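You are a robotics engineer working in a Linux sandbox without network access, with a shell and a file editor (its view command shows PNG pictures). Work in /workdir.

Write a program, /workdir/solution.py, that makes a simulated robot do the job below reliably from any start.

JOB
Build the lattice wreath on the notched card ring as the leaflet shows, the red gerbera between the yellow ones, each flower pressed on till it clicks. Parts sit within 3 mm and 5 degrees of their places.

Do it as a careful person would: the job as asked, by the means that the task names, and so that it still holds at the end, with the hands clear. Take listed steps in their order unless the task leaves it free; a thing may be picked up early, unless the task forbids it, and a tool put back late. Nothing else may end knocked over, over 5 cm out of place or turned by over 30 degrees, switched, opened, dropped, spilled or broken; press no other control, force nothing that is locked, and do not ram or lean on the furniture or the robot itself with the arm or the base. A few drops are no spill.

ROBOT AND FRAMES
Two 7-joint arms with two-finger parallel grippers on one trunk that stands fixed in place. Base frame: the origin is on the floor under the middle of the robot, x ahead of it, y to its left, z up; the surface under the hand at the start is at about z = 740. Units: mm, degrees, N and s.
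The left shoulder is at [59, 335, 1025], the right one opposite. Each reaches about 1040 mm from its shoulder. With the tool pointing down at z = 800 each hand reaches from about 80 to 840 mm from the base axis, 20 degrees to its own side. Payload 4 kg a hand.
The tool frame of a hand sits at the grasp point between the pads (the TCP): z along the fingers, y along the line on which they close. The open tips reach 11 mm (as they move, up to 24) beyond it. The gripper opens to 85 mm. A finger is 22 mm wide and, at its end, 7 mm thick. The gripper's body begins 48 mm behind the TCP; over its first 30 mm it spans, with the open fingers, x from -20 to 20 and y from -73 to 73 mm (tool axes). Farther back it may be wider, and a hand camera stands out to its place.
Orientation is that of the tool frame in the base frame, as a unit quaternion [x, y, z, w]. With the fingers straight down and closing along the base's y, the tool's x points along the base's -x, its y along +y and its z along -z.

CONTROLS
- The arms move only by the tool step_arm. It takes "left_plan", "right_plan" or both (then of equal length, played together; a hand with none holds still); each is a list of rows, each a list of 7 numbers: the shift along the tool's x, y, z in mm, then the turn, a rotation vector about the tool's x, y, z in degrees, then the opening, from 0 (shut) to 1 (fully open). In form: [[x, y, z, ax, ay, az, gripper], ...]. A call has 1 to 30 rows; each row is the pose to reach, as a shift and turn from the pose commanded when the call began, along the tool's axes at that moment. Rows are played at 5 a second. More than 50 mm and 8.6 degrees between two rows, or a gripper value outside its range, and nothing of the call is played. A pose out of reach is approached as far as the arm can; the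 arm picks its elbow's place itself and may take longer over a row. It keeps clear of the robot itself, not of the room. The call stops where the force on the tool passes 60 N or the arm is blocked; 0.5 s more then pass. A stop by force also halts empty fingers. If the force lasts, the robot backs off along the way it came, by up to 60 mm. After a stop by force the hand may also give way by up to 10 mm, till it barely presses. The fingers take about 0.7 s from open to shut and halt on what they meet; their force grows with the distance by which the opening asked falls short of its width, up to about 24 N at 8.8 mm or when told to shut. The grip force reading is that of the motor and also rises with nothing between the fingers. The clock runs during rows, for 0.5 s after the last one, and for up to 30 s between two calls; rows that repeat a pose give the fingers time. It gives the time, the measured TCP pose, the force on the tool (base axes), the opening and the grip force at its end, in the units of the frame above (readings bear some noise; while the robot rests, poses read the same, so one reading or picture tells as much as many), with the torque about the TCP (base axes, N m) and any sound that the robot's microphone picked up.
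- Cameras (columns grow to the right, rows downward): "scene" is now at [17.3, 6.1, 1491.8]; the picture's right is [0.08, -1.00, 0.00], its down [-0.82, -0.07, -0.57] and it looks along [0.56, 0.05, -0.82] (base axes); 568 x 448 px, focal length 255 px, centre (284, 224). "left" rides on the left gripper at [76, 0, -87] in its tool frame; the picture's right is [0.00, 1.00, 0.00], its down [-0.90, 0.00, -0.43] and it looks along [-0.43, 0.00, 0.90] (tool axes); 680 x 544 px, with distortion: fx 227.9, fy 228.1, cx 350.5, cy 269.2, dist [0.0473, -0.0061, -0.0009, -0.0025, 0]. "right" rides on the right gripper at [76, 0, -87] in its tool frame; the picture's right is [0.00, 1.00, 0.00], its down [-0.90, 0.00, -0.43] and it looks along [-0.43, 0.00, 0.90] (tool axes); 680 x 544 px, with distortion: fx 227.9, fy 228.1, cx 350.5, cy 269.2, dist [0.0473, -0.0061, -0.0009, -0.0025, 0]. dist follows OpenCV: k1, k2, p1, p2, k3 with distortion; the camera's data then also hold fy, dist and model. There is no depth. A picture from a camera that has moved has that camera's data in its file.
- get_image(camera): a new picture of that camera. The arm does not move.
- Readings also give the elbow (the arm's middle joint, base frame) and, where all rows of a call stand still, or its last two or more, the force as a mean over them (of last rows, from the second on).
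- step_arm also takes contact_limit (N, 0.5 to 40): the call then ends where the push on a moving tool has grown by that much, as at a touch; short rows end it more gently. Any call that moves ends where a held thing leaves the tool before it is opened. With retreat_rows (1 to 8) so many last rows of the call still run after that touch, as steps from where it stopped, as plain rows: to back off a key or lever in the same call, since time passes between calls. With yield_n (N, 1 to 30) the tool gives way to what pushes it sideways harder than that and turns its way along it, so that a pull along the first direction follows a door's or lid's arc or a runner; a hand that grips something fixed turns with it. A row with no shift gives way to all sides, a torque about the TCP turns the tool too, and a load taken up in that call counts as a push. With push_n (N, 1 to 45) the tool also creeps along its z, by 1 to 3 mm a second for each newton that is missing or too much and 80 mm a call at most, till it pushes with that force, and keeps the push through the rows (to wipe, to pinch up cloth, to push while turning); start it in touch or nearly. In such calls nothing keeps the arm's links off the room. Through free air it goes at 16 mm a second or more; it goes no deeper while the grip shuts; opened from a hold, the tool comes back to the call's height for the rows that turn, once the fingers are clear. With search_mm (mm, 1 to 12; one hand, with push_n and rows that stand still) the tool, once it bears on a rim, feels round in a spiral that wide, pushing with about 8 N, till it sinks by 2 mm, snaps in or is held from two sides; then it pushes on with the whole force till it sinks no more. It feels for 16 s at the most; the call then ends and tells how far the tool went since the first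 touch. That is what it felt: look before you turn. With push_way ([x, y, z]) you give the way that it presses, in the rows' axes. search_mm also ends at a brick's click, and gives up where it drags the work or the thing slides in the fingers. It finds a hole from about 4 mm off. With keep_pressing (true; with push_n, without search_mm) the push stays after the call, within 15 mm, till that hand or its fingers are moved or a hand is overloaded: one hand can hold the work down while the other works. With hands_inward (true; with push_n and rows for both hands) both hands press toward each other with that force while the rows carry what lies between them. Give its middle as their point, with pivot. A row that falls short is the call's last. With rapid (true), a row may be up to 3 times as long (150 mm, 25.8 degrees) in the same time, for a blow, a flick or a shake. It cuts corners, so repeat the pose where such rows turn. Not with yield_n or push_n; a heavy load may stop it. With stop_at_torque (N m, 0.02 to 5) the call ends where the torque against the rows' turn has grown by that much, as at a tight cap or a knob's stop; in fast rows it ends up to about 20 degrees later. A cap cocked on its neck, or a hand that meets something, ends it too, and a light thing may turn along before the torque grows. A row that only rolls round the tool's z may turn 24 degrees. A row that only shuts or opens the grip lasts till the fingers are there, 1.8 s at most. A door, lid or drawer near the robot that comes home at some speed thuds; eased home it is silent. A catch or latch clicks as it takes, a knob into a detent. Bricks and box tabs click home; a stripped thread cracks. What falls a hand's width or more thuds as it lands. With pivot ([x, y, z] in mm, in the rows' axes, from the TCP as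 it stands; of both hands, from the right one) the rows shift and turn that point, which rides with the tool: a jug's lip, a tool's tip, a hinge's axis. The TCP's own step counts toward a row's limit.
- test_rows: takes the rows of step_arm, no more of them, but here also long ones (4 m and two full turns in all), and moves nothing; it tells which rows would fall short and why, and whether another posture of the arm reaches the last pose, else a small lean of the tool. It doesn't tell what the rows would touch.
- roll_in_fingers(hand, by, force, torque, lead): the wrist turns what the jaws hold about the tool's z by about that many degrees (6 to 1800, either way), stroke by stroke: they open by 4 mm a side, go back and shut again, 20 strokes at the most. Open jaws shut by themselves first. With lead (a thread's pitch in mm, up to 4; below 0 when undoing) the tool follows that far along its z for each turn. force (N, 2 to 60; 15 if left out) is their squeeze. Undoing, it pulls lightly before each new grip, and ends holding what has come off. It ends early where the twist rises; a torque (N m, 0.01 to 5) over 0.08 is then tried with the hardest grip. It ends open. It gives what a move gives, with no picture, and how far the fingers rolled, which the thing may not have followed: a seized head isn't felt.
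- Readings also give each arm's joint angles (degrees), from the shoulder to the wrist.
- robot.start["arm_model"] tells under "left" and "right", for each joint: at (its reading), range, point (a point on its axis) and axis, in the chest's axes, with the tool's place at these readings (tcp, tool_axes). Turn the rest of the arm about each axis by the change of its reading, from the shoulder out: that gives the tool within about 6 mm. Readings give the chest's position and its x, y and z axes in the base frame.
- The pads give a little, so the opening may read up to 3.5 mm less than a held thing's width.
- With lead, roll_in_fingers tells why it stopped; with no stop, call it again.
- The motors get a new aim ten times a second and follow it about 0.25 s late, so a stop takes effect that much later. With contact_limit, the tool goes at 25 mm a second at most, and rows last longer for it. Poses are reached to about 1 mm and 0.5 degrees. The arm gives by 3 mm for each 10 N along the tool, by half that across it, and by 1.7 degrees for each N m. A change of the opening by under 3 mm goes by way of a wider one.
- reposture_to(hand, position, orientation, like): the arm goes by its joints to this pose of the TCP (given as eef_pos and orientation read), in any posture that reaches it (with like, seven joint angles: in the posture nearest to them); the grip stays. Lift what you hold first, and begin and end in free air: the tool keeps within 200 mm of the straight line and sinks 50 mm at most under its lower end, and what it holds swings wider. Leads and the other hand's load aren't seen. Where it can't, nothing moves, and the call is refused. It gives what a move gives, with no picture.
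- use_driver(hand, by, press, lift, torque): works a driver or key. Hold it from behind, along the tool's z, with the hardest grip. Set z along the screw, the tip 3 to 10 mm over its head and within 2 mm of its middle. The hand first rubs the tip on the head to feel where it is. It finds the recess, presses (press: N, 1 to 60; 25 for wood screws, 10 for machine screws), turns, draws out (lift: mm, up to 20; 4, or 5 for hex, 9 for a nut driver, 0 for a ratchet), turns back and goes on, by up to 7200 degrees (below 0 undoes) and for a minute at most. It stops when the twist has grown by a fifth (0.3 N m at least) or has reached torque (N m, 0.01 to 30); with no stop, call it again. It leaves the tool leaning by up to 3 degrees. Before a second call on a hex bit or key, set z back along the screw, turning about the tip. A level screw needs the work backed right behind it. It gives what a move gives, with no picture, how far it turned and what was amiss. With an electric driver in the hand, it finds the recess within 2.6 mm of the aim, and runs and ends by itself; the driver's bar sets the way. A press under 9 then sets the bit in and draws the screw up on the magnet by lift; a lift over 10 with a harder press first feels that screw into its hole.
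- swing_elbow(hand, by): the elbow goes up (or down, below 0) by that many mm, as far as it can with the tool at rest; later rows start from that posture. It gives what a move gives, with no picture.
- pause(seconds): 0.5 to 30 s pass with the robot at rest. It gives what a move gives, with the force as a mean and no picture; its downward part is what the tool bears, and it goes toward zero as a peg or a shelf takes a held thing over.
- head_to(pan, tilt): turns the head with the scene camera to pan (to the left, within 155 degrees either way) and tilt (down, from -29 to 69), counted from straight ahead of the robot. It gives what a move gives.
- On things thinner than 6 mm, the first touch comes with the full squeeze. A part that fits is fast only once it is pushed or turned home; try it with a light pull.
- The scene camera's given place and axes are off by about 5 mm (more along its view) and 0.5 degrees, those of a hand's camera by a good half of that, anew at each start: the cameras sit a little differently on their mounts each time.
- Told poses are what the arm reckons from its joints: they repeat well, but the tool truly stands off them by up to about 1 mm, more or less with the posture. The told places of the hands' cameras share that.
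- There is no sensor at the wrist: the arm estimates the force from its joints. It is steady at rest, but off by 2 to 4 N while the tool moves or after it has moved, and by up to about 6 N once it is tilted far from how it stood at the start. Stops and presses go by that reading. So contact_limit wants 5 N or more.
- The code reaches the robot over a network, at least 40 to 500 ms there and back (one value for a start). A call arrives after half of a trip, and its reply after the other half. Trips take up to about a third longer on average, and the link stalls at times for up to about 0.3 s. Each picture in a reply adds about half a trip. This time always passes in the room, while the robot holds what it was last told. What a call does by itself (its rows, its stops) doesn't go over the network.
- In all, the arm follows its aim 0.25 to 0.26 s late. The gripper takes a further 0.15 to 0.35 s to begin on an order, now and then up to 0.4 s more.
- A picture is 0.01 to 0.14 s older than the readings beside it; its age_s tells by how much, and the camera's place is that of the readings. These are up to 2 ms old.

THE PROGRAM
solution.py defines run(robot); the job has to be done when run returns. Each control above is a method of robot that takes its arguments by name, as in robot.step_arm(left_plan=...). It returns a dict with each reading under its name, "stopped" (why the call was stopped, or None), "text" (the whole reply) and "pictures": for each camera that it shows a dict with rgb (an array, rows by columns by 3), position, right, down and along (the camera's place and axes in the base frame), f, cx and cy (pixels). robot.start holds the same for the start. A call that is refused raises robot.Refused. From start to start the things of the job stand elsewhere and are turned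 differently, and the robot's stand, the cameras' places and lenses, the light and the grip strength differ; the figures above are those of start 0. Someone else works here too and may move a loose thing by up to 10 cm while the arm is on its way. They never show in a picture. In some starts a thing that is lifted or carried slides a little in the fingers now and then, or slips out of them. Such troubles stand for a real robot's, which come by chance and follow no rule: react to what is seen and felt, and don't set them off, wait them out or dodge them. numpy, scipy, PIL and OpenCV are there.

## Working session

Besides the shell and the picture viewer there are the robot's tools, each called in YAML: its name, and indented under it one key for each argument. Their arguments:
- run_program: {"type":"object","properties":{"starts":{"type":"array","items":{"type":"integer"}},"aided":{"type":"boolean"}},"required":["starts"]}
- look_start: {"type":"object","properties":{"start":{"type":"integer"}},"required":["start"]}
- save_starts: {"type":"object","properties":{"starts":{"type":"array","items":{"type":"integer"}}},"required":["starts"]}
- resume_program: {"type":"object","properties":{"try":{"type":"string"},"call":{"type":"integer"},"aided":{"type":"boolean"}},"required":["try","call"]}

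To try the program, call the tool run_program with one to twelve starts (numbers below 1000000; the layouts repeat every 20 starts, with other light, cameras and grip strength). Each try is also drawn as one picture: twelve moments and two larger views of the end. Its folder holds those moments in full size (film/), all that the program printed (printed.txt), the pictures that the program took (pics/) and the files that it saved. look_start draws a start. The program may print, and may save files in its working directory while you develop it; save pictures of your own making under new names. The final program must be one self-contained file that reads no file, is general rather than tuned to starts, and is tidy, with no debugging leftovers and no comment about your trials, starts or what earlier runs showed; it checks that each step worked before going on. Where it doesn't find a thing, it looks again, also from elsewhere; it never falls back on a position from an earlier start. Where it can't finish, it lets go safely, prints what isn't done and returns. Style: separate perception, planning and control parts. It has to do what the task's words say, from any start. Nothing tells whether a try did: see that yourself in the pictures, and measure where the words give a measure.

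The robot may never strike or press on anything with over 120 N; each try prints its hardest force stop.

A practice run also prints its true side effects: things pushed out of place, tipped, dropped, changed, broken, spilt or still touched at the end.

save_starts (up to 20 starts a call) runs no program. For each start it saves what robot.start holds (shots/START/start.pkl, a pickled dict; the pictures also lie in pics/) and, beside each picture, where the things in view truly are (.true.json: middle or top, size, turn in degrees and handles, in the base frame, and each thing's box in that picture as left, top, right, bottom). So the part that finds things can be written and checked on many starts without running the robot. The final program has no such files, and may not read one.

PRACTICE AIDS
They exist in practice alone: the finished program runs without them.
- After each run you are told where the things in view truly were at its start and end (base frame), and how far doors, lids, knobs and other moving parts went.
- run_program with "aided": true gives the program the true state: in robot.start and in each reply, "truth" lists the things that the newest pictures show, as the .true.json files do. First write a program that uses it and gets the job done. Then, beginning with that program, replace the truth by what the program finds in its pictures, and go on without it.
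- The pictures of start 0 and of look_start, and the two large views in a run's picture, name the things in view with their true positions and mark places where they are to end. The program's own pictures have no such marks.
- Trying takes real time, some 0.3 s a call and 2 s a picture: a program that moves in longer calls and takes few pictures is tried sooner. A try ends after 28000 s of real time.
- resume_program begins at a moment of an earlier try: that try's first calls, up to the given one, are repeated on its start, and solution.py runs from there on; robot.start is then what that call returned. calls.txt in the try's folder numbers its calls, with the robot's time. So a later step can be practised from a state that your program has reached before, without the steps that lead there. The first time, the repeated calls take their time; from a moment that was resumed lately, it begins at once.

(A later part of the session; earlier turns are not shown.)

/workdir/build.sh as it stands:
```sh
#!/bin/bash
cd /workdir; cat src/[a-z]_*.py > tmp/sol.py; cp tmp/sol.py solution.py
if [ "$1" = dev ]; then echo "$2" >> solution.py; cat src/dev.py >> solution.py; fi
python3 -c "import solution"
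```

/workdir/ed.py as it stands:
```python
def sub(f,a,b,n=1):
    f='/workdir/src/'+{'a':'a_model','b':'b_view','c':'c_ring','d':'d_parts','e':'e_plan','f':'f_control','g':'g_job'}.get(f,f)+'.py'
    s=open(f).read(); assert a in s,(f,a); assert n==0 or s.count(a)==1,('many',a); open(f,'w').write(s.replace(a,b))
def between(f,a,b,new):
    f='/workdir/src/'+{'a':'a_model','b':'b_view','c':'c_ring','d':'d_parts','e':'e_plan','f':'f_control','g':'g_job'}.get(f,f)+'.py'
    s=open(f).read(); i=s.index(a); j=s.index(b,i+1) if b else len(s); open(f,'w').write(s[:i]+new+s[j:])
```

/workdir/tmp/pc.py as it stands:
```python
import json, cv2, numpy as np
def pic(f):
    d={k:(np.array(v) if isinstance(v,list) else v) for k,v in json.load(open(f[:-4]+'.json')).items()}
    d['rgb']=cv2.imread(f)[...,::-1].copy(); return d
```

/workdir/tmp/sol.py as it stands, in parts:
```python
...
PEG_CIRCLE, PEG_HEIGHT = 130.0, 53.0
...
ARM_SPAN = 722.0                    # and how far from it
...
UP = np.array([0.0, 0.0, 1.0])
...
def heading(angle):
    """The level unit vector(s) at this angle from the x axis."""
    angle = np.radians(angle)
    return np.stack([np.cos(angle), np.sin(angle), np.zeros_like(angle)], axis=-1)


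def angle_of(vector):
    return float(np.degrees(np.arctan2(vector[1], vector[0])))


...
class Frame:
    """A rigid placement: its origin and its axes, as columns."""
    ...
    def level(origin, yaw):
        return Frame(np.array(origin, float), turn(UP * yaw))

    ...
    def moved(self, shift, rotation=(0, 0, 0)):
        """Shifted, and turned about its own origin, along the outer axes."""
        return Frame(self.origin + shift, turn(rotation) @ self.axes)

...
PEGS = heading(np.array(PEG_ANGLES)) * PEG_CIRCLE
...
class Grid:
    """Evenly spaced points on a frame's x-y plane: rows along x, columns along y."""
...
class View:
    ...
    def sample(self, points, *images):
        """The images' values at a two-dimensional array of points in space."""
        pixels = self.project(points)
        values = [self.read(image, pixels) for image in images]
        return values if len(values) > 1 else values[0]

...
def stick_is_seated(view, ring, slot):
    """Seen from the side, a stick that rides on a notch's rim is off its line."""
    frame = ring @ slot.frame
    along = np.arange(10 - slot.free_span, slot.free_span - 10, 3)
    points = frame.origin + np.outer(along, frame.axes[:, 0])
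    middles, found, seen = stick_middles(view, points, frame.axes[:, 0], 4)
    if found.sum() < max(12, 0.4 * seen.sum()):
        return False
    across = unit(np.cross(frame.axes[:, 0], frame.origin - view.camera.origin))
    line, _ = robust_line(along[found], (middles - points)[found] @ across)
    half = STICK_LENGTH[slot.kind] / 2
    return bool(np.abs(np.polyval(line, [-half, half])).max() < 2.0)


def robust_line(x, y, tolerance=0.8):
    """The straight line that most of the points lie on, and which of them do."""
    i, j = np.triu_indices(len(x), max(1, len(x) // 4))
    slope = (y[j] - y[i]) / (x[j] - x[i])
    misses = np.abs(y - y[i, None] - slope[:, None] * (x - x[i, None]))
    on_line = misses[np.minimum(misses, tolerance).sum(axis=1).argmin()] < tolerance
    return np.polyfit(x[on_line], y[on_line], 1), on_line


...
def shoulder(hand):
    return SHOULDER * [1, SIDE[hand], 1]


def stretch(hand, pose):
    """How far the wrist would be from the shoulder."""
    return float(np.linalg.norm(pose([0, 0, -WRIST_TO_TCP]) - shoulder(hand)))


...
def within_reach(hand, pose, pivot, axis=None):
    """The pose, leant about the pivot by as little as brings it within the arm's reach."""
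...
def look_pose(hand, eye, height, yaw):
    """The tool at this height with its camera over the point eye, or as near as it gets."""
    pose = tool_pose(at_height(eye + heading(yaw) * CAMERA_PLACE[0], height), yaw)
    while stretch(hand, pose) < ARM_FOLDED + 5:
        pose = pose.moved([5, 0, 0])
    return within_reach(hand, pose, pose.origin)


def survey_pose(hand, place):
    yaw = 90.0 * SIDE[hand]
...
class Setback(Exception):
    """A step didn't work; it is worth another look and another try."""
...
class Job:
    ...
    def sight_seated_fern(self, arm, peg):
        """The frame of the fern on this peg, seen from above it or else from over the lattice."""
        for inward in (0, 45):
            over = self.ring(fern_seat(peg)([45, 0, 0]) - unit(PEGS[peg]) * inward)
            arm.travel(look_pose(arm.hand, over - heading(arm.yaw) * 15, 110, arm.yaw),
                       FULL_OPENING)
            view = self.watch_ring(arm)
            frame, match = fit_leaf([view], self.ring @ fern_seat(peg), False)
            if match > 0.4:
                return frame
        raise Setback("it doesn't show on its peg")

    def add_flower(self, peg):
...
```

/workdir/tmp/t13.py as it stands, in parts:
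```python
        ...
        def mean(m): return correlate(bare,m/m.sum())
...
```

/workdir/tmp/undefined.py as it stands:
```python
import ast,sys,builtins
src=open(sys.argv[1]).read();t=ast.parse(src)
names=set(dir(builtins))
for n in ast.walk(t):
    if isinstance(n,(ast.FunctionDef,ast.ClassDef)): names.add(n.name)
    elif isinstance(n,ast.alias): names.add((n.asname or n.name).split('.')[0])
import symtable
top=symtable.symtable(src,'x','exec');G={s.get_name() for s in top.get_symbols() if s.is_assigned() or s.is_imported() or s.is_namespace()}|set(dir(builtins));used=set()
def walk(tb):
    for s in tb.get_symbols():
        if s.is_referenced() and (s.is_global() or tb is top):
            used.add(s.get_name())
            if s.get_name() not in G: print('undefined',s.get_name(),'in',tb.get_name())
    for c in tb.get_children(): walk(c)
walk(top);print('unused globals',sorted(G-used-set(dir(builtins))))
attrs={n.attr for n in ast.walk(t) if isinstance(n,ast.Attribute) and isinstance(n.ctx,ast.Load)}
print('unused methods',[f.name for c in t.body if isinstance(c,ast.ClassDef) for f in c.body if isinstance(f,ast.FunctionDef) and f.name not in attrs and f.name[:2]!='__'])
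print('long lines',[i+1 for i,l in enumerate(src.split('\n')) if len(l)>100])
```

```bash
cd /workdir; cat src/d_parts.py | sed -n 1,330p
```

```text
# ======================================================================================
# Perception: sticks
# ======================================================================================

def ridge_lines(view):
    """Rough straight runs of stick-wide, straw-coloured ridge, as pairs of end points."""
    grid = view.footprint(10, 0.8)
    straw = blur(view.sample(grid.points, view.straw), 1.8)
    xx, yy, xy = (cv2.Sobel(straw, -1, *order) / 4 for order in ((0, 2), (2, 0), (1, 1)))
    spread = np.hypot((xx - yy) / 2, xy)
    strength = spread - (xx + yy) / 2 - np.abs(spread + (xx + yy) / 2)
    slope = np.hypot(*np.gradient(straw))
    crest = (strength > 0.012) & (slope < 0.9 * strength) & (straw > 0.15)
    points = grid.points[crest]
    directions = np.degrees(np.arctan2(2 * xy, xx - yy))[crest] / 2
    angles = (directions.round().astype(int)[:, None] + np.arange(-6, 7)) % 180
    offsets = ((points - grid.frame.origin)[:, None] * heading(angles + 90.0)).sum(axis=2)
    votes = angles * 1000 + (offsets / 3 + 500).astype(int)
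    unused, lines = np.ones(len(points), bool), []
    while unused.any() and len(lines) < 30:
        counts = np.bincount(votes[unused].ravel())
        if counts.max() < 45:
            break
        voters = members = unused & (votes == counts.argmax()).any(axis=1)
        for _ in range(3):
            middle = points[members].mean(axis=0)
            along = np.linalg.svd(points[members] - middle, full_matrices=False)[2][0]
            members = voters | (unused & (np.abs((points - middle) @ np.cross(UP, along)) < 3)
                                & (np.abs(wrap(directions - angle_of(along), 180)) < 15))
        unused = unused & ~members
        stations = np.sort((points[members] - middle) @ along)
        runs = np.split(stations, np.flatnonzero(np.diff(stations) > 6) + 1)
        stations = np.concatenate([run for run in runs if np.ptp(run) > 10] or [stations[:1]])
        for run in np.split(stations, np.flatnonzero(np.diff(stations) > 100) + 1):
            if np.ptp(run) > 70:
                lines.append((middle + along * run[0], middle + along * run[-1]))
    return lines


@dataclass
class Trace:
    """A stick as one view shows it; its height is only assumed."""
    ends: np.ndarray
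    whole: bool                     # neither end is out of sight
    yellowness: float               # over one for a stick, about a half for the rack


def end_overhang(view, end, along):
    """By how much a stick's round end seems to stand out when it is seen at a slant."""
    ray = unit(end - view.camera.origin)
    return 0.93 * STICK_RADIUS * abs(ray @ along) / np.linalg.norm(np.cross(ray, along))


def apparent_widths(view, middles, across):
    """How wide a stick looks at these points; a bar of the rack behind it adds to that."""
    straw = view.sample(middles[:, None] + across * np.arange(-8, 8.1, 0.5)[:, None], view.straw)
    peaks = np.maximum(straw.max(axis=1, keepdims=True), 0.1)
    return 0.5 * ramp(straw / peaks, 0.3, 0.6).sum(axis=1)


def trace_stick(view, a, b, reach=4.0):
    """Follows the stick that lies about from a to b, to its ends."""
    middle, along, half = (a + b) / 2, unit(b - a), np.linalg.norm(b - a) / 2
    stations = np.arange(-half - 30, half + 30, 2.5)
    for span in (reach, 2.5):
        points = middle + np.outer(stations, along)
        middles, found, _ = stick_middles(view, points, along, span)
        if found.sum() < 12:
            return None
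        across = unit(np.cross(along, middle - view.camera.origin))
        widths = apparent_widths(view, middles, across)
        found &= widths < np.sort(widths[found])[11] + 1.2
        (slope, shift), on_line = robust_line(stations[found], (middles - points)[found] @ across)
        middle, along = middle + across * shift, unit(along + across * slope)
    strip = Grid(Frame(middle, np.column_stack([along, across, UP])), half + 170, 7.5, 2)
    straw, *others = view.sample(strip.points, view.straw, view.warm, view.rich, view.leafy,
                                 view.clear)
    core, warm, rich, leafy, clear = (values[:, np.abs(strip.y) <= 2].mean(axis=1)
                                      for values in (straw, *others))
    contrast = core - straw[:, np.abs(strip.y) >= 6].min(axis=1)
    sure = np.searchsorted(strip.x, stations[found][on_line])
    solid = core > np.median(core[sure] - 0.5 * contrast[sure])
    hidden = ndimage.binary_dilation((clear < 0.99) | (leafy > 0.3), iterations=8)
    runs, _ = ndimage.label(solid | hidden | (warm > np.median(warm[sure])))
    run = np.flatnonzero(solid & (contrast > 0.4 * np.median(contrast[sure]))
                         & (runs == np.bincount(runs[sure]).argmax()))
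    if len(run) < 80:
        return None
    ends = [end + way * along * end_overhang(view, end, along)
            for end, way in zip(middle + np.outer(strip.x[run[[0, -1]]], along), (1, -1))]
    whole = all(clear[max(0, i - 6):i + 7].min() > 0.99 for i in run[[0, -1]])
    return Trace(np.array(ends), whole, float(rich[run].mean() / max(warm[run].mean(), 0.01)))


def find_sticks(view):
    sticks = []
    for a, b in ridge_lines(view):
        trace = trace_stick(view, a, b)
        if not trace:
            continue
        stick = stick_between(*(seen_at(view, end, 10) for end in trace.ends), trace.whole)
        if stick.kind == "stick" and trace.yellowness < 0.8:
            continue
        stick.doubtful = trace.yellowness < 1.0
        around = view.sample(Grid(stick.frame, stick.length / 2, 25, 0.5).points, view.bare)
        if stick.length > 120 and around.mean() > 0.15 and not any(map(stick.is_at, sticks)):
            sticks.append(stick)
    return sticks


def measure_stick(above, aside, guess):
    """A stick's pose, from a view from over it and one from the side."""
    trace = trace_stick(above, *guess.ends, reach=11)
    if not trace:
        return None
    best_score, best = 0.0, None
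    shares = np.linspace(0, 1, 80)[:, None]
    heights = np.arange(2.0, 40, 1.5)
    low, high = (np.array([seen_at(above, end, h) for h in heights]) for end in trace.ends)
    across = unit(np.cross(UP, high[0] - low[0])) * 6
    for start in low:
        lines = start + shares * (high - start)[:, None]
        on, left, right = (aside.sample(lines + k * across, aside.straw) for k in (0, 1, -1))
        scores = (np.maximum(on - np.maximum(left, right), 0) ** 2).mean(axis=1)
        if scores.max() > best_score:
            best_score, best = scores.max(), (start, high[scores.argmax()])
    second = best and trace_stick(aside, *best, reach=3)
    if not second:
        return None
    normal = np.cross(*(second.ends - aside.camera.origin))
    rays = trace.ends - above.camera.origin
    depths = (aside.camera.origin - above.camera.origin) @ normal / (rays @ normal)
    stick = stick_between(*(above.camera.origin + rays * depths[:, None]), trace.whole)
    return stick if stick.length > 120 and stick.ends[:, 2].min() > TABLE - 3 else None


def away_from_camera(view, stick):
    """A stick's end on the side of the hand's camera, and its direction from there."""
    far, near = sorted(stick.ends, key=lambda end: end @ view.tool.axes[:, 0])
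    return near, unit(far - near)


def may_be_longer(view, stick):
    """Whether the stick's length is an odd one, or its far end may be lost in glare."""
    near, along = away_from_camera(view, stick)
    beyond = near + np.outer(stick.length + np.arange(6, 31, 2), along)
    glare = np.median(view.sample(beyond[None], view.straw)) > 0.4
    return stick.kind == "stick" or (stick.kind == "short" and glare)


def with_far_end(above, beyond, stick):
    """The stick as long as a view from over its far end shows it, if that length is a known one."""
    near, along = away_from_camera(above, stick)
    trace = trace_stick(beyond, *stick.ends)
    if not trace:
        return stick
    near_in_sight = above.sample(np.array([[near - 8 * along]]), above.clear).all()
    again = stick_between(near, near + along * max((trace.ends - near) @ along), near_in_sight)
    return again if again.kind in STICK_LENGTH else stick


def covered_points(view, stick):
    """The points of a stick at which something lies on it."""
    strip = Grid(stick.frame, stick.length / 2 + 8, 1.5, 1)
    straw, leafy, clear = (values.mean(axis=1) for values in
                           view.sample(strip.points, view.straw, view.leafy, view.clear))
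    inside = np.abs(strip.x) < stick.length / 2 - 3
    missing = (straw < 0.4 * np.median(straw)) & (clear > 0.99)
    cut_short = stick.length < STICK_LENGTH.get(stick.kind, np.inf) - 4
    return strip.points[missing & (inside | (cut_short & (leafy > 0.5))), 1]


def held_stick_end(view, stick):
    """How far from the stick's assumed middle its end under the camera is, or None.

    The end has to show against the table.
    """
    along = stick.frame.axes[:, 0]
    across = unit(np.cross(along, stick.place - view.camera.origin))
    strip = Grid(Frame(stick.place + along * 110, np.column_stack([along, across, UP])), 60, 7, 4)
    straw, clear = view.sample(strip.points, view.straw, view.clear)
    profile = (straw[:, np.abs(strip.y) <= 2].mean(axis=1)
               - straw[:, np.abs(strip.y) >= 5.5].mean(axis=1))
    seen = clear.min(axis=1) > 0.99
    level = min(np.percentile(profile * seen, 85), 0.6)
    end = np.cumsum(seen * ((profile > 0.45 * level) - 0.45)).argmax()
    if level < 0.15 or not 20 < end < len(profile) - 20 or not seen[end + 8]:
        return None
    window = profile[end - 16:end + 17]
    index, _ = row_peaks((window[:-5] - window[5:])[None])
    reach = 110 + strip.x[end] + (index[0] - 13.5) / strip.scale
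    return float(reach - end_overhang(view, stick.place + along * reach, along))


# ======================================================================================
# Perception: ferns
# ======================================================================================

def fern_outline_distance(x, y):
    """About how far outside a fern's outline a point of its own plane lies."""
    half_width = np.interp(x, LEAF_STATIONS, LEAF_HALF_WIDTHS)
    beyond = np.maximum(np.maximum(LEAF_STATIONS[0] - x, x - LEAF_STATIONS[-1]), 0)
    return np.minimum(np.abs(y) - half_width + beyond, np.hypot(x, y) - COLLAR_RADIUS - 1)


def find_ferns(view):
    grid = view.footprint(5, 0.4)
    leafy, warm, rich, bare, clear = view.sample(
        grid.points, blur(view.leafy, 1), view.warm, view.rich, view.bare, view.clear)
    collar_green = correlate(leafy * np.clip(rich - 1.2 * warm, 0, 1), band(0, 8, grid.scale))
    x, y = np.mgrid[-44:45, -44:45] / grid.scale
    distance = [fern_outline_distance(x * c + y * s, y * c - x * s)
                for c, s, _ in heading(np.arange(0, 360, 6.0))]
    scores = np.array([correlate(leafy, (d < 0) / (d < 0).sum()
                                 - (np.abs(d - 5) < 4) / (np.abs(d - 5) < 4).sum())
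                       for d in distance])
    on_table = correlate(bare, band(0, 45, grid.scale)) > 0.2 * clear
    score = (scores.max(axis=0) + 0.6 * collar_green) * (scores.max(axis=0) > 0.25) * on_table
    ferns = []
    for i, j in grid.peaks(score, 0.62, 8):
        fern = Part("fern", Frame.level(at_height(grid.points[i, j], 0),
                                        6.0 * scores[:, i, j].argmax()))
        tip_in_sight = view.sample(fern.frame([[[105, 0, 5]]]), view.clear).all()
        if (tip_in_sight or score[i, j] > 0.95) and not any(
                fern.is_at(other) or segment_distance(fern.place, *other.ends) < 15
                for other in ferns):
            ferns.append(fern)
    return ferns


def rim_strength(image, radius, scale):
    """How much the image rises outward across each quarter of a circle round each cell."""
    kernel = band(radius, radius + 1.5, scale) - band(radius - 1.5, radius, scale, radius + 1.5)
    half = len(kernel) // 2
    x, y = np.mgrid[-half:half + 1, -half:half + 1]
    shares = [np.maximum(way, 0) ** 2 / np.maximum(x * x + y * y, 1) for way in (x, y, -x, -y)]
    return np.array([correlate(image, 4 * kernel * share) for share in shares])


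def find_collar(view, top, reach):
    """The middle of a collar's top face, near this frame and in its plane, and a score."""
    grid = Grid(top, reach[0] + 11, reach[1] + 11, 3)
    warm, rich, green, clear = view.sample(grid.points, view.warm, view.rich,
                                           view.relative[..., 1].copy(), view.clear)
    collar_green = np.clip(rich - 1.5 * warm, 0, 1) * ramp(warm, 0.05, -0.02)
    face = correlate(collar_green, band(0, COLLAR_RADIUS, 3))
    rim = rim_strength(collar_green, COLLAR_RADIUS, 3).mean(axis=0)
    hole = np.maximum(*(rim_strength(image, HOLE_RADIUS, 3) for image in (green, collar_green)))
    hole = np.clip(hole, 0, 1).prod(axis=0) ** 0.25
    return grid.peak(np.sqrt(np.maximum(face + rim, 0) * hole) * clear * grid.within(reach))


def fit_leaf(views, fern, free_pitch):
    """Turns a fern about its collar till its leaf matches the views; (frame, score)."""
    x, y = np.meshgrid(np.arange(14.0, 108), np.arange(-26.0, 27), indexing="ij")
    distance = fern_outline_distance(x, y)
    inside, outside = (distance < 0) & (distance > -7), (distance > 0) & (distance < 7)
    weights = inside / inside.sum() - outside / outside.sum()
    points = np.stack([x, y, np.full_like(x, LEAF_HEIGHT - COLLAR_HEIGHT)], axis=-1)
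    top = Frame(fern(UP * COLLAR_HEIGHT), fern.axes)

    def posed(angles):
        return top @ Frame(np.zeros(3), turn(UP * angles[0]) @ turn([0, angles[1], 0]))

    def score(angles):
        return np.mean([(view.sample(posed(angles)(points), view.leafy) * weights).sum()
                        for view in views])

    pitches = np.arange(-24, 25, 6.0) if free_pitch else [0.0]
    yaw, pitch = max(((a, b) for a in np.arange(-24, 25, 3.0) for b in pitches), key=score)
    if free_pitch:
        yaw, pitch = max(((yaw + a, pitch + b) for a in (-2, -1, 0, 1, 2)
                          for b in np.arange(-4.5, 5, 1.5)), key=score)
    best = max(((yaw + a, pitch) for a in np.arange(-2, 2.1, 0.25)), key=score)
    return posed(best) @ Frame.level(-UP * COLLAR_HEIGHT, 0), float(score(best))


def leaf_height(views, fern, station):
    """At which height over a fern's frame the two views agree on this part of its leaf."""
    def slopes(view, points):
        green, rich, warm = view.sample(points, view.relative[..., 1].copy(), view.rich, view.warm)
        images = blur(np.dstack([green, 3 * rich, 3 * warm]), 0.7)
        return unit(np.ravel(np.gradient(images, axis=(0, 1)) * on_leaf[..., None]))

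    def agreement(height):
        first, second = (slopes(view, patch.points + fern.axes[:, 2] * height) for view in views)
        return first @ second

    patch = Grid(fern @ Frame.level([station, 0, 0], 0), 8, 16, 2)
    on_leaf = fern_outline_distance(*np.meshgrid(patch.x + station, patch.y, indexing="ij")) < 2
    return max(np.arange(0, COLLAR_HEIGHT + 2, 0.25), key=agreement)


def fern_by_collar(above, aside, guess):
    """The frame of a fern whose collar shows its hole in both views, and a score.

    The score counts twice for a fern that turns out to lie flat on the table, either way up.
    """
    views = [above, aside]
    first, first_score = find_collar(above, Frame.level(guess(UP * COLLAR_HEIGHT), 0), (14, 14))
    ahead = seen_at(above, first, max(22, first[2] - TABLE))
    second, second_score = find_collar(aside, Frame.level(ahead, 0), (20, 20))
    top, miss = triangulate(views, [first, second])
    if first_score < 0.15 or second_score < 0.12 or miss > 1.5 or top[2] < TABLE + 4:
        return guess, 0.0
    frame, score = fit_leaf(views, Frame.level(top - UP * COLLAR_HEIGHT, guess.yaw), True)
    under = resting_point(above, top, COLLAR_HEIGHT) - UP * COLLAR_HEIGHT
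    if under[2] > TABLE + 1 or frame.tilt > 5:
        return frame, score
    frame = Frame.level(under, frame.yaw)
    base, tip = (leaf_height(views, frame, station) for station in (19, 82))
    if base + 2 * (base - tip) > 9.5:       # the leaf slopes down from the top of the collar
        frame = frame @ Frame(UP * COLLAR_HEIGHT, turn([180, 0, 0]))
    return frame, 2 * score


class Silhouette:
    """Rates how much of a view's leaf green a fern would cover, however it lies."""
    STATIONS = np.linspace(LEAF_STATIONS[0], LEAF_STATIONS[-1], 32)
    HALF = np.c_[STATIONS, np.interp(STATIONS, LEAF_STATIONS, LEAF_HALF_WIDTHS), 0 * STATIONS + 2]
    POINTS = np.vstack([UP * COLLAR_HEIGHT / 2, HALF, HALF[::-1] * [1, -1, 1]])

    def __init__(self, view, near, others):
        self.view = view
        self.weights = (view.leafy - 0.35) * view.clear
        for other in others:
            hull = cv2.convexHull(view.project(other.outline).round().astype(np.int32))
            cv2.fillConvexPoly(self.weights, hull, 0)
        self.sums = np.cumsum(self.weights, axis=1) - self.weights / 2
        self.scale = view.focal[0] / ((near - view.camera.origin) @ view.camera.axes[:, 2])
```

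```bash
cd /workdir; cat src/dev.py; cat tmp/t81.py; cat tmp/chk.py
```

```text
# ---------------- development only ----------------
import pickle as _pk, traceback as _tb, sys as _sys
np.set_printoptions(suppress=True, precision=2, linewidth=200)
_run = run
_LOG = []
_G = {}
def _cast(r):
    if not globals().get('_CAST'): return
    for c, p in (r.get('pictures') or {}).items():
        if c not in _G:
            w, t, e = _rng.choice([-0.2, 0.16, 0.16]), _rng.choice([-0.05, 0, 0.05]), _rng.choice([-0.2, -0.05])
            _G[c] = np.exp(np.array([w - t / 2, 0, -0.65 * w - t]) + e); print('  CAST', c, w, t, e)
        p['rgb'] = np.clip(p['rgb'] * _G[c], 0, 255).astype(np.uint8)
class _Spy:
    def __init__(s, r): _cast(r.start); s.r = r; s.start = r.start; s.Refused = r.Refused; s.n = 0; s.truth = r.start.get('truth'); s.t = 0
    def __getattr__(s, k):
        def f(**kw):
            r = getattr(s.r, k)(**kw); _cast(r); s.n += 1; s.truth = r.get('truth'); s.t = r.get('clock', s.t)
            if r.get('stopped') or r.get('heard'): print(f'  #{s.n}', k, r.get('stopped'), r.get('heard'), [(r.get(h + '_eef_pos'), r.get(h + '_gripper_width')) for h in SIDE if h + '_plan' in kw])
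            if k == 'swing_elbow': print(f'  #{s.n} swing', kw, r[kw['hand'] + '_joint angles'], round(twist(kw['hand'], _J.arms[kw['hand']].aim)))
            if k == 'reposture_to': print(f'  #{s.n} REPOSTURE', kw['like'], r[kw['hand'] + '_joint angles'], r[kw['hand'] + '_eef_pos'])
            odd = {a: b for a, b in r.items() if a not in s.start and 'stopped' not in a and 'allow' not in a and 'mean' not in a and a not in ('taken', 'heard')}
            if odd and k != 'swing_elbow': print(f'  #{s.n} ODD', odd)
            return r
        return f
def _true(kind, p):
    T = [t for t in (_S.truth or []) if kind in t['name']]
    if not T: return ''
    t = min(T, key=lambda t: np.linalg.norm(np.array(t['centre']) - p))
    return f"true-est {np.array(t['centre']) - p} yaw {t['yaw']} tilt {t['tilt']}"
def _mid(k, f): return f({'stick': [0, 0, 0], 'fern': [46.5, 0, 4.5], 'plait': [0, 0, 7], 'short': [0, 0, 0], 'long': [0, 0, 0]}.get(k, [0, 0, 11]))
def _hook(c, name, after=None, before=None):
    o = getattr(c, name)
    def f(*a, **k):
        if before: before(*a)
        r = o(*a, **k)
        if after: after(r, *a)
        return r
    setattr(c, name, f)
def _look(v, arm):
    st = [f.name for f in _tb.extract_stack() if f.name not in ('f', '_look', 'run', 'build', 'attempt')][-3:]
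    fr = lambda f: (f.origin, f.axes)
    _LOG.append(dict(n=_S.n, hand=arm.hand, told=v.told.origin + UP * arm.height_error, aim=fr(arm.aim), meas=fr(arm.measured), mount=arm.mount, he=arm.height_error, w=arm.width, where=st, truth=_S.truth,
                     ring=_J.ring and fr(_J.ring), filled=len(_J.filled), held=arm.held and (arm.held.kind, fr(arm.held.frame)), guess=getattr(_J, '_g', None)))
def _insp0(j, arm, g, *a): j._g = (g.kind, (g.frame.origin, g.frame.axes), g.length)
def _insp(r, j, arm, g, *a):
    p = r[0]; print(f'  #{_S.n} seen {arm.hand} {p.kind} {p.place} yaw {p.frame.yaw:.1f} tilt {p.frame.tilt:.1f} L {p.length:.1f}', _true(p.kind, _mid(p.kind, p.frame)))
def _held(tag, arm):
    if arm.held:
        f = arm.measured @ arm.held.frame; k = arm.held.kind
        print(f'  #{_S.n} {tag} {k} in hand {arm.held.frame.origin} w {arm.width} off aim {arm.measured.origin - arm.aim.origin} yaw {f.yaw:.1f} tilt {f.tilt:.1f} tw {twist(arm.hand, arm.aim):.0f} q7 {arm.reply[arm.hand + "_joint angles"][6]}', _true(k, _mid(k, f)))
def _init(r, j, robot):
    global _J; _J = j
_hook(Arm, 'look', _look); _hook(Job, 'inspect', _insp, _insp0); _hook(Job, '__init__', _init)
_hook(Arm, 'lift', lambda r, arm, *a: _held('picked', arm)); _hook(Arm, 'feel', before=lambda arm, *a: _held('lower', arm)); _hook(Arm, 'release', before=lambda arm, *a: _held('release', arm))
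_hook(Job, 'set_up', lambda r, j, h: print(f'  #{_S.n} mount', h, j.arms[h].mount, 'he %.2f' % j.arms[h].height_error))
_hook(Job, 'attempt', lambda r, j, what, *a: j.ring and print(f'#{_S.n} t={_S.t} done {what}; ring {j.ring.origin[:2]} {j.ring.yaw:.2f}', _true('ring', j.ring(UP * 26))))
_hook(Job, 'inspect_plait', lambda r, j, g: print(f'  #{_S.n} plait', r[1].origin, 'yaw %.1f tilt %.1f' % (r[1].yaw, r[1].tilt), _true('plait', r[1](UP * 7)), 'off seat %.1f' % np.linalg.norm(r[1](PEGS) - j.ring(PEGS + UP * 20), axis=1).max()))
_fp = fit_plait
def fit_plait(s, p, pv, st):
    r = _fp(s, p, pv, st)
    if st[0] == 0.1: print(f'  #{_S.n} align n {len(s)} off {level_distance(r[0](PEGS), PEGS)} tilt {r[0].tilt:.2f} miss {r[1].max():.2f}')
    return r
_att = Job.attempt
def _attempt(j, what, *a):
    if _WREATH and 'flower' in what and 'flower' not in _WREATH: return
    try: _att(j, what, *a)
    except Unfinished as e:
        if _WREATH or 'fern' not in what and 'flower' not in what: raise
        print('Trouble: GAVE UP', what)
Job.attempt = _attempt
_DROP = globals().get('_DROP', {}); _rng = np.random.default_rng()
_travel = Arm.travel; _WREATH = globals().get('_WREATH', {}); _DONE = {}
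def _dtravel(arm, pose, *a, **k):
    n = None
    if arm.held and level_distance(arm.aim.origin, pose.origin) > 60:
        h = k.get('height', TRAVEL_HEIGHT)
        P = arm._path([arm.raised(p, h) for p in (arm.aim, pose)] + [pose], 35.0)
        if _rng.random() < _DROP.get(arm.held.family, 0): n = _rng.integers(1, len(P))
        key = len(_J.ferns), len(_J.flowers)
        if _WREATH.get(arm.held.family, 0) > _DONE.get(key, 0) and _tb.extract_stack()[-2].name == 'push_onto_peg':
            near = [i for i, p in enumerate(P) if i and level_distance(p.origin, _J.ring.origin) < 160 and level_distance(p.origin, pose.origin) > 25]
            if near: n = _rng.choice(near); _DONE[key] = _DONE.get(key, 0) + 1
    if n is not None:
        if n > 15: arm._play(P[:n - 6] + [P[n - 7]]); P = P[n - 6:]; n = 6
        P = P[:n + 2]; st = [arm.aim.inverse() @ p for p in P]
        arm.reply = _S.step_arm(**{arm.hand + '_plan': [[*map(float, s.origin), *map(float, turn_vector(s.axes)), 0.0 if i < n else min(1, (arm.grasp.hold.width + 14) / 85)] for i, s in enumerate(st)]})
        print(f'  #{_S.n} FORCED DROP of {arm.held.kind} at {P[-1].origin}')
        arm._restart_aim(); arm._play([arm.aim], free=False); arm.held = None
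        raise Dropped(arm.aim.origin)
    return _travel(arm, pose, *a, **k)
Arm.travel = _dtravel
_pop = Job.push_onto_peg
def _tpop(j, arm, seat, *a):
    if arm.held.kind == 'fern' and _rng.random() < globals().get('_TURN', 0):
        e = _rng.uniform(-20, 20); print(f'  #{_S.n} FORCED TURN {e:.0f}'); seat = seat @ Frame.level([0, 0, 0], e)
    return _pop(j, arm, seat, *a)
Job.push_onto_peg = _tpop
_hook(Arm, 'grip', before=lambda arm, p, g: print(f'  #{_S.n} grasp cost {g.cost:.0f} hold {g.hold.cost:.0f} tips {g.pose([0, 0, tip_reach(g.hold.width)])} lean {yaw_and_lean(g.pose)[1]} yaw {g.hold.yaw:.0f}', 'MAKESHIFT' * bool(g.hold.makeshift)))
_hook(Arm, 'put_down', before=lambda arm, p, *a: print(f'  #{_S.n} PUT DOWN {arm.held.kind} at {p.origin} lean {yaw_and_lean(p)[1]}'))
_hook(Arm, 'nudge_between', before=lambda arm, *a: print(f'  #{_S.n} NUDGE'))
_fl = fit_leaf
def fit_leaf(v, f, free):
    r = _fl(v, f, free)
    if _tb.extract_stack()[-2].name == 'sight_seated_fern': print(f'  #{_S.n} leaf off {wrap(r[0].yaw - f.yaw):.1f} match {r[1]:.2f} seat yaw {f.yaw:.1f}', _true('fern', _mid('fern', f)))
    return r
_hook(Job, 'follow_stick', lambda r, j, arm, s, a: print(f'  #{_S.n} FOLLOW {s.kind} {s.length:.0f} -> {r.kind} {r.length:.0f} at {arm.aim.origin}', _true('stick', r.place)))
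if globals().get('_FOLLOW'):
    def may_be_longer(v, s): return True
_mhs = Job.measure_held_stick; _LATED = set()
def _lmhs(j, arm, seat):
    _mhs(j, arm, seat)
    if len(j.filled) not in _LATED:
        _LATED.add(len(j.filled))
        if _rng.random() < globals().get('_LATE', 0):
            seated = arm.carrying_to(j.ring @ seat)
            P = arm._path([seated.moved(UP * 58), seated.moved(UP * 22)], 30.0); P = [arm.aim] * 2 + P + P[-1:] * 2
            n = _rng.integers(0, len(P) - 3); st = [arm.aim.inverse() @ p for p in P]
            arm.reply = _S.step_arm(**{arm.hand + '_plan': [[*map(float, s.origin), *map(float, turn_vector(s.axes)), 0.0 if i < n else 0.2] for i, s in enumerate(st)]})
            print(f'  #{_S.n} FORCED DROP of {arm.held.kind} late, row {n} of {len(P)}')
            arm._restart_aim(); arm.held = None; arm.opening = 18.0
            raise Dropped(arm.aim.origin)
Job.measure_held_stick = _lmhs
if globals().get('_LATTICE'):
    def _stop(j): raise Unfinished('LATTICE DONE')
    Job.lay_plait = _stop
def run(robot):
    global _S
    _S = _Spy(robot)
    try: _run(_S)
    except Exception: print(_tb.format_exc())
    _pk.dump(_LOG, open('log.pkl', 'wb'))
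    print(' ' * 3000)
from rreg import *
def seated(i):
    r=R[i]; v=V(r); n=r['l']['filled']; slot=SLOTS[n]
    fit=locate_ring(v,Frame(*r['l']['ring']),SLOTS[:n])
    if not fit: return i,0,0,99,0,0
    ring=Frame.level(at_height(fit[0](UP*15),0),fit[0].yaw); frame=ring@slot.frame
    along=np.arange(10-slot.free_span,slot.free_span-10,3)
    points=frame.origin+np.outer(along,frame.axes[:,0])
    middles,found,seen=stick_middles(v,points,frame.axes[:,0],4)
    across=unit(np.cross(frame.axes[:,0],frame.origin-v.camera.origin))
    if found.sum()<5: return i,found.sum(),seen.sum(),99,0,0
    line,_=robust_line(along[found],(middles-points)[found]@across); half=STICK_LENGTH[slot.kind]/2
    T=min([t for t in r['l']['truth'] if 'stick' in t['name']],key=lambda t:np.linalg.norm(t['centre']-frame.origin)+abs(wrap(t['yaw']-frame.yaw,180)))
    return i,found.sum(),seen.sum(),np.abs(np.polyval(line,[-half,half])).max(),T['centre'][2]-frame.origin[2],len(fit[1].points)/fit[1].expected
def peg(i):
    r=R[i]; v=V(r)
    fit=locate_ring(v,Frame(*r['l']['ring']),SLOTS)
    if not fit: return i,-9,-9,-9,0
    ring=Frame.level(at_height(fit[0](UP*15),0),fit[0].yaw)
    p=min(FERN_TURNS,key=lambda p:level_distance(ring(fern_seat(p)([45,0,0])),v.camera.origin))
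    g=Grid(Frame.level(ring(PEGS[p]+UP*(PEG_HEIGHT-3)),0),1,1,2)
    return (i,*[a.mean() for a in v.sample(g.points,v.straw,v.warm,v.leafy)],len(fit[1].points)/fit[1].expected)
if __name__=='__main__':
    with Pool(2) as p:
        A=np.array(p.map(seated,[i for i,r in enumerate(R) if what(r)=='lay_stick'],chunksize=10))
        B=np.array(p.map(peg,[i for i,r in enumerate(R) if what(r)=='straighten_fern' and 'add_fern' in r['l']['where']],chunksize=10))
    print(len(A),'share pct',np.percentile(A[:,1]/np.maximum(A[:,2],1),[1,5,50]),'dev pct',np.percentile(A[:,3],[50,90,99]),'fit share',np.sort(A[:,5])[:5])
    for a in A:
        if a[1]<.48*a[2] or a[3]>1.5 or a[4]>1: print(R[int(a[0])]['run'],R[int(a[0])]['l']['n'],a[1:])
    print(len(B),'straw',np.sort(B[:,1])[:8],np.median(B[:,1]),'warm',np.sort(B[:,2])[:8],'fit share',np.sort(B[:,4])[:8],np.median(B[:,4]))
"""Worst true deviations of the finished wreath (dev aided runs): python3 chk.py 028"""
from tl import *
for run in sys.argv[1:]:
  for d in sorted(glob.glob(f'../runs/{run}_start*'),key=lambda s:int(s.split('start')[-1])):
    L=pickle.load(open(d+'/log.pkl','rb'));W={}
    for l in L[-1:]:
        T=l['truth'];r=named(T,'ring')
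        if not r: continue
        R=Frame.level([*r[0]['centre'][:2],740],r[0]['yaw']+90).inverse()
        for t in T:
            p=R(t['centre']);y=t['yaw']+R.yaw;n=t['name']
            if 'stick' in n: s=min(SLOTS,key=lambda s:np.linalg.norm(s.frame.origin-p));k='stick';e=(np.linalg.norm(s.frame.origin-p),abs(wrap(y-s.frame.yaw,180)))
            elif 'plait' in n: k='plait';e=(np.linalg.norm(p-UP*27),max(abs(wrap(y+90)),t['tilt']))
            elif 'fern' in n: f=min(map(fern_seat,FERN_TURNS),key=lambda f:np.linalg.norm(f([46.5,0,4.5])-p));k='fern';e=(np.linalg.norm(f([46.5,0,4.5])-p),max(abs(wrap(y-f.yaw)),t['tilt']))
            elif 'ring' in n: continue
            elif level_distance(p,0)<150: k='flower';e=(np.linalg.norm(PEGS+UP*54-p,axis=1).min(),t['tilt'])
            else: continue
            W[k]=np.maximum(W.get(k,0),e)
    P=open(d+'/printed.txt').read()
    print(d.split('start')[-1],'built' if 'wreath is built' in P else 'FAILED',' '.join(f'{k} {e[0]:.1f}/{e[1]:.0f}' for k,e in W.items()),'snaps',P.count('snap'),'nudges',P.count('NUDGE'),'|','; '.join(l[13:55] for l in P.split('\n') if l.startswith('Trouble')))
```

```bash
cd /workdir; sed -n 330,600p src/d_parts.py
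```

```text
        self.scale = view.focal[0] / ((near - view.camera.origin) @ view.camera.axes[:, 2])
        self.spots = correlate(self.weights, band(0, 7, self.scale)) * np.pi * 7 ** 2

    def middle(self, near):
        """The middle of the green round this point."""
        grid = Grid(Frame.level(near, 0), 90, 90, 0.5)
        green = np.maximum(self.view.sample(grid.points, self.weights) - 0.15, 0) + 1e-9
        for _ in range(4):
            weights = green * np.exp(-(level_distance(grid.points, near) / 55) ** 4)
            near = np.tensordot(weights, grid.points) / weights.sum()
        return near

    def cover(self, frame):
        """The weights' integral over the fern, in square mm, by Green's theorem."""
        pixels = self.view.project(frame(self.POINTS))[None]
        x, y = pixels[0, 1:].T
        steps = (np.roll(y, -1) - np.roll(y, 1)) / 2
        leaf = View.read(self.sums, pixels)[0, 1:] @ steps * np.sign(x @ steps)
        return leaf / self.scale ** 2 + View.read(self.spots, pixels[:, :1])[0, 0]


def fern_by_outline(views, guess, others):
    """The rough frame of a fern that may lie at any slant, and how much green it covers."""
    near = at_height(guess(LEAF_MIDDLE), 18)
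    silhouettes = [Silhouette(view, near, others) for view in views]
    middle, _ = triangulate(views, [silhouette.middle(near) for silhouette in silhouettes])
    middle[2] = np.clip(middle[2], TABLE + 2, TABLE + 50)

    def posed(x):
        axes = Rotation.from_euler("ZYX", x[3:] * [2, 2, 4], degrees=True).as_matrix()
        return Frame(x[:3] - axes @ LEAF_MIDDLE, axes)

    def cost(x):
        unlikely = max(0, TABLE - x[2], x[2] - TABLE - 55, posed(x).tilt - 88)
        return 100 * unlikely - np.mean([silhouette.cover(posed(x)) for silhouette in silhouettes])

    starts = [np.r_[middle, (guess.yaw + way) / 2, 0, roll / 4]
              for way in (0, 180) for roll in (-60, 0, 60)]
    best = descend(cost, [descend(cost, starts, 6.0, 0.3).x], 3.0, 0.1)
    return posed(best.x), -best.fun


def measure_fern(above, aside, guess, built, free_pegs):
    """A fern's pose, from a view from over it and one from the side.

    One that fell may be on a free peg, upside down, or so askew that its pose is doubtful.
    """
    views, good = [above, aside], 0.57
    frame, score = fern_by_collar(above, aside, guess.frame)
    if score < good:
        rough, cover = fern_by_outline(views, guess.frame, [p for p in built if p.kind == "fern"])
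        middle = rough(LEAF_MIDDLE)
        fits = [fern_by_collar(*views, rough.turned_about(middle, UP * way)) for way in (0, 180)]
        fits += [fit_leaf(views, Frame.level(peg, angle_of(middle - peg)), True)
                 for peg in free_pegs if level_distance(peg, middle) < 75]
        frame, score = max(fits, key=lambda fit: fit[1])
        if score < good and cover > 500:
            if rough.axes[2, 0] < -0.17:    # a collar that doesn't show is at the lower end
                rough = rough.turned_about(middle, rough.axes[:, 2] * 180)
            return Part("fern", rough, doubtful=True)
    return Part("fern", frame) if score > 0.25 else None


# ======================================================================================
# Perception: flowers
# ======================================================================================

def petal_map(view, colour):
    """Near one on petals of this colour."""
    if colour == "red":
        return ramp(view.warm - np.maximum(view.rich, 0), 0.45, 0.7)
    if colour == "white":
        return (ramp(view.warm - view.rich, 0.11, 0.19) * ramp(view.rich, 0.03, -0.03)
                * ramp(view.warm, 0.34, 0.27))
    green, blue = view.smooth[..., 1], view.smooth[..., 2]
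    washed_out = ramp(green, 240, 250) * ramp(green - blue, 35, 55)
    return (np.maximum(ramp(view.rich - 0.8 * view.warm, 0.06, 0.2), washed_out)
            * ramp(view.greener, 12, 4))


def find_flowers(view):
    grid = view.footprint(PETAL_HEIGHT, 0.6)
    bare, heart = view.sample(grid.points, view.bare, ramp(view.rich - 0.8 * view.warm, 0.06, 0.2))
    flowers = []
    for colour, radius in FLOWER_RADIUS.items():
        petals = view.sample(grid.points, petal_map(view, colour))
        around = band(radius + 3, radius + 12, grid.scale)
        score = correlate(petals, band(10, radius - 3, grid.scale)) - correlate(petals, around)
        score *= correlate(bare, around) > 0.15
        if colour != "red":
            score *= correlate(heart, band(0, 8 if colour == "white" else 20, grid.scale)) > 0.3
        flowers += [Part(colour, Frame.level(at_height(grid.points[cell], 0), 0),
                         doubtful=score[cell] < 0.53) for cell in grid.peaks(score, 0.3, 30)]
    return flowers


def flower_middle(view, colour, petals_frame, reach):
    """The middle of a flower's ring of petals, near this frame and in its plane."""
    radius = FLOWER_RADIUS[colour]
    grid = Grid(petals_frame, reach[0] + radius + 6, reach[1] + radius + 6, 2)
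    petals, clear = view.sample(grid.points, petal_map(view, colour), view.clear)
    rim = band(radius - 8, radius - 2, 2, radius + 4) - band(radius - 2, radius + 4, 2)
    return grid.peak(correlate(petals * clear, rim) * grid.within(reach))


def petals_middle(views, colour, petals_frame, reach):
    """The point in space at which the views show the middle of the petals."""
    points = [flower_middle(view, colour, petals_frame, (reach, reach))[0] for view in views]
    return triangulate(views, points)[0]


def fit_petals(views, guess):
    """The frame of a flower's petals, level unless they are clearly tipped, and a score."""
    maps = [blur(petal_map(view, guess.kind) * view.clear, 1.0) for view in views]
    radii = FLOWER_RADIUS[guess.kind] + np.array([-10, -7, -4.5, -2.5, 0.5, 2.5, 5, 8])
    circles = heading(np.arange(0, 360, 5.0)) * radii[:, None, None]

    def posed(x):
        return Frame(x[:3], turn([*2 * x[3:], 0]))

    def mismatch(x):
        samples = np.array([view.sample(posed(x)(circles), m) for view, m in zip(views, maps)])
        return samples[:, 4:].mean() - samples[:, :4].mean()

    starts = [petals_middle(views, guess.kind, Frame.level(at_height(guess.place, height), 0), 25)
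              for height in (15, 35, 60)]
    level = descend(lambda x: mismatch(np.r_[x, 0, 0]), starts, 5.0, 0.1)
    starts = [np.r_[level.x, 18 * way[:2]] for way in heading(np.arange(0, 360, 90.0))]
    tipped = descend(mismatch, starts, 5.0, 0.1)
    if posed(tipped.x).tilt > 12 and tipped.fun < level.fun - 0.04:
        return posed(tipped.x), -tipped.fun
    return Frame.level(level.x, 0), -level.fun


def hub_shows(view, petals_frame):
    """Whether the green hub, not the heart, is on the side of the petals that z points to."""
    patches = (Grid(petals_frame @ Frame.level(UP * height, 0), 6, 6, 2) for height in (0, 13))
    return min(view.sample(patch.points, view.leafy).mean() for patch in patches) > 0.25


def measure_flower(above, aside, guess):
    """A flower's pose, from a view from over it and one from the side. It may be tipped."""
    petals, score = fit_petals([above, aside], guess)
    petals.origin = petals_middle([above, aside], guess.kind, petals, 6)
    if score < 0.45 or not -4 < petals.origin[2] - TABLE < 85:
        return None
    if hub_shows(above, petals):
        petals = petals @ Frame(-UP * 5, turn([180, 0, 0]))
    elif petals.tilt == 0:
        petals.origin = resting_point(above, petals.origin, PETAL_HEIGHT)
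    return Part(guess.kind, petals @ Frame.level(-UP * PETAL_HEIGHT, 0))


def measure_held(view, part, height_known):
    """The frame of the fern or flower between this camera's fingers, or None."""
    height = COLLAR_HEIGHT if part.kind == "fern" else PETAL_HEIGHT
    top = Frame(part.frame(UP * height), part.frame.axes)
    middle, score = (find_collar(view, top, (10, 1)) if part.kind == "fern"
                     else flower_middle(view, part.kind, top, (12, 1)))
    if not height_known:
        ray = unit(middle - view.camera.origin)
        middle = middle + ray * ((top.origin - middle) @ ray)
    frame = part.frame.moved(middle - top.origin)
    if part.kind == "fern" and frame.axes[:, 0] @ view.tool.axes[:, 0] > 0:
        turned, match = fit_leaf([view], frame, False)
        frame = turned if match > 0.15 else frame
    return frame if score > (0.1 if part.kind == "fern" else 0.25) else None


# ======================================================================================
# Perception: the plait
# ======================================================================================

def eyelet_score(view, grid):
    """High at the middle of a smooth washer with a sharp hole and a sharp rim."""
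    colours = view.sample(grid.points, view.relative)
    slopes = [np.gradient(blur(image, 0.5 * grid.scale), 1 / grid.scale)
              for image in (colours[..., 1], 2 * (colours[..., 1] - colours[..., 2]))]
    xx, yy, xy = (sum(s[a] * s[b] for s in slopes) for a, b in ((0, 0), (1, 1), (0, 1)))
    damping = xx + yy + 0.06 ** 2
    rims = band(2.8, 4.2, grid.scale, 9) + band(7.3, 8.7, grid.scale, 9)
    half = len(rims) // 2
    x, y = np.mgrid[-half:half + 1, -half:half + 1]
    twice = 2 * np.arctan2(y, x)
    roundness = (correlate((xx - yy) / damping, rims * np.cos(twice))
                 + correlate(2 * xy / damping, rims * np.sin(twice))) / 2
    return roundness * (view.sample(grid.points, view.clear) > 0.99)


def find_eyelets(view, plait, reach, least=0.42):
    """The eyelets that show near where they should be, as (place in the plait, point)."""
    found = []
    for local in PEGS + UP * EYELET_HEIGHT:
        grid = Grid(Frame(plait(local), plait.axes), reach + 11, reach + 11, 2)
        point, score = grid.peak(eyelet_score(view, grid) * grid.within((reach, reach)))
        if score > least:
            found.append((local, point))
    return found


def spot_plait(view):
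    """About where the plait is, or None."""
    grid = view.footprint(PLAIT_HEIGHT, 0.25)
    woven = view.sample(grid.points, view.woven)
    on_rim, around = (correlate(woven, band(inner, inner + 28, grid.scale))
                      for inner in (RING_INNER, RING_OUTER + 15))
    middle, score = grid.peak(on_rim - around)
    return Frame.level(at_height(middle, 0), 0) if score > 0.35 else None


def fit_woven_rim(views, guess):
    """The place and tilt of the plait's rim, which may lie on other things."""
    radii = PEG_CIRCLE + np.array([-13, -8, 8, 13, -25, -20, 20, 25.0])
    circles = heading(np.arange(0, 360, 2.0)) * radii[:, None, None] + UP * PLAIT_HEIGHT / 2

    def posed(x):
        return guess.moved(x[:3], [x[3] / 2, x[4] / 2, 0])

    def mismatch(x):
        samples = (view.sample(posed(x)(circles), view.woven, view.clear) for view in views)
        return sum(((woven[4:] - woven[:4]) * clear.min(axis=0)).mean() for woven, clear in samples)

    return posed(descend(mismatch, np.outer((0, 25, 50), np.eye(5)[2]), 15.0, 0.3).x)


def turn_to_eyelets(views, rim):
    """The rim's frame, turned till the pattern of the eyelets matches."""
    grid = Grid(rim @ Frame.level(UP * EYELET_HEIGHT, 0), 155, 155, 1.5)
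    score = sum(ndimage.maximum_filter(eyelet_score(view, grid), 13) for view in views) / len(views)
    yaws = np.arange(0, 360, 1.0)
    cells = (heading(yaws[:, None] + PEG_ANGLES) * PEG_CIRCLE - grid.x[0]) * grid.scale
    cells = cells.round().astype(int)
    support = np.maximum(score[cells[..., 0], cells[..., 1]] - 0.3, 0).sum(axis=1)
    support = ndimage.uniform_filter1d(support, 3, mode="wrap")
    return rim @ Frame.level([0, 0, 0], yaws[support.argmax()])


def measure_plait(views, guess):
    """The plait's frame, from two views, or None."""
    plait = turn_to_eyelets(views, fit_woven_rim(views, guess))
    sightings = [(local, view.camera.origin, point)
                 for view in views for local, point in find_eyelets(view, plait, 6, least=0.33)]
    while len(sightings) >= 4:
        fitted, misses = fit_plait(sightings, plait, plait.origin, [0.05] * 3 + [0.2, 0.2, 0.01])
        if misses.max() < 1.5:
            lies_flat = fitted(PEGS)[:, 2].max() < TABLE + 4
            return Frame.level(at_height(fitted.origin, 0), fitted.yaw) if lies_flat else fitted
        del sightings[misses.argmax()]
    return None


def fit_plait(sightings, plait, pivot, stiffness):
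    """Moves the plait's frame till its eyelets lie on the sight lines.

    A sighting is (place in the plait, the camera's place, a point on the sight line).
    The stiffness holds back each of three shifts and three turns about the pivot.
    Gives the frame and the misses.
    """
    local, eyes, points = (np.array(column) for column in zip(*sightings))
    rays = unit(points - eyes)

    def posed(x):
        return plait.turned_about(pivot, x[3:]).moved(x[:3])

    def misses(x):
        return np.cross(posed(x)(local) - eyes, rays)

    x = least_squares(lambda x: np.r_[misses(x).ravel(), x * stiffness], np.zeros(6)).x
    return posed(x), np.linalg.norm(misses(x), axis=1)
```

```bash
cd /workdir; cat > tmp/e90.py <<'EOF'
import sys; sys.path.insert(0,'/workdir')
from ed import *
sub('e','''        pose = pose.moved([5, 0, 0])
    return within_reach(hand, pose, pose.origin)
''','''        pose = pose.moved([5, 0, 0])
    while stretch(hand, within_reach(hand, pose, pose.origin)) > ARM_SPAN:
        pose = pose.moved(10 * heading(angle_of(shoulder(hand) - pose.origin)))
    return within_reach(hand, pose, pose.origin)
''')
sub('c','max(12, 0.4 * seen.sum())','max(12, 0.3 * seen.sum())')
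sub('c','''def robust_line(''','''def peg_shows(view, ring, peg):
    """Whether the top of this peg is where the ring's frame has it."""
    top = Grid(Frame.level(ring(PEGS[peg] + UP * (PEG_HEIGHT - 3)), 0), 1, 1, 2)
    return view.sample(top.points, view.straw).mean() > 0.25


def robust_line(''')
sub('g','''            if match > 0.4:
                return frame
        raise Setback("it doesn't show on its peg")
''','''            if match > 0.4 and (peg in self.flowers or peg_shows(view, self.ring, peg)):
                return frame
        raise Setback("it doesn't show on its peg")
''')
EOF
python3 tmp/e90.py; ./build.sh dev; python3 tmp/undefined.py tmp/sol.py; cat tmp/rreg.py
```

```text
unused globals ['Slot', 'run']
unused methods []
long lines []
import pickle,sys,functools,numpy as np,os
os.environ['OMP_NUM_THREADS']='1'
from multiprocessing import Pool
from sol import *
from pc import pic
cv2.setNumThreads(1)
np.set_printoptions(suppress=True,precision=2,linewidth=200)
R=pickle.load(open('rdb.pkl','rb'))
@functools.lru_cache(None)
def cast(run,h): return colour_cast(pic(f'../runs/{run}/pics/000_{h}.png'))
def V(r): l=r['l']; return View(pic(l['file']),cast(r['run'],l['hand']),l['mount'],l['he'],l['w'])
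def TR(r): return Frame.level(at_height(r['ring']['centre'],0),r['ring']['yaw']+90)
def what(r):
    w=r['l']['where']
    if 'eyelet_sightings' in w: return 'holder' if r['l']['held'] else 'observer'
    return w[-2] if w[-1]=='watch_ring' else w[-1]
CELLS=[(a,b) for a in range(-3,4) for b in range(-3,4)]
def feats(i):
    r=R[i]; v=V(r); ring=TR(r)
    circles=heading(np.arange(0,360,3.0))*np.array([124,130,136.])[:,None,None]+UP*27
    F=[];M=[]
    for a,b in CELLS:
        f=ring@Frame.level([38*a,38*b,0],0)
        F.append(np.array(v.sample(f(circles),blur(v.warm,1.5) if 0 else v.warm,v.rich,v.leafy,v.woven,v.clear),np.float16))
        if max(abs(a),abs(b))<=1: e=match_lattice(v,f,SLOTS,3); M.append(len(e.points)-.4*e.expected)
    return i,np.array(F),np.array(M)
if __name__=='__main__':
    I=[i for i,r in enumerate(R) if r['l']['filled']==10]
    with Pool(2) as p: X=p.map(feats,I,chunksize=20)
    pickle.dump(X,open('rreg.pkl','wb'))
```

```bash
cd /workdir; ./build.sh dev "_FOLLOW=1"
```

```text
(no output)
```

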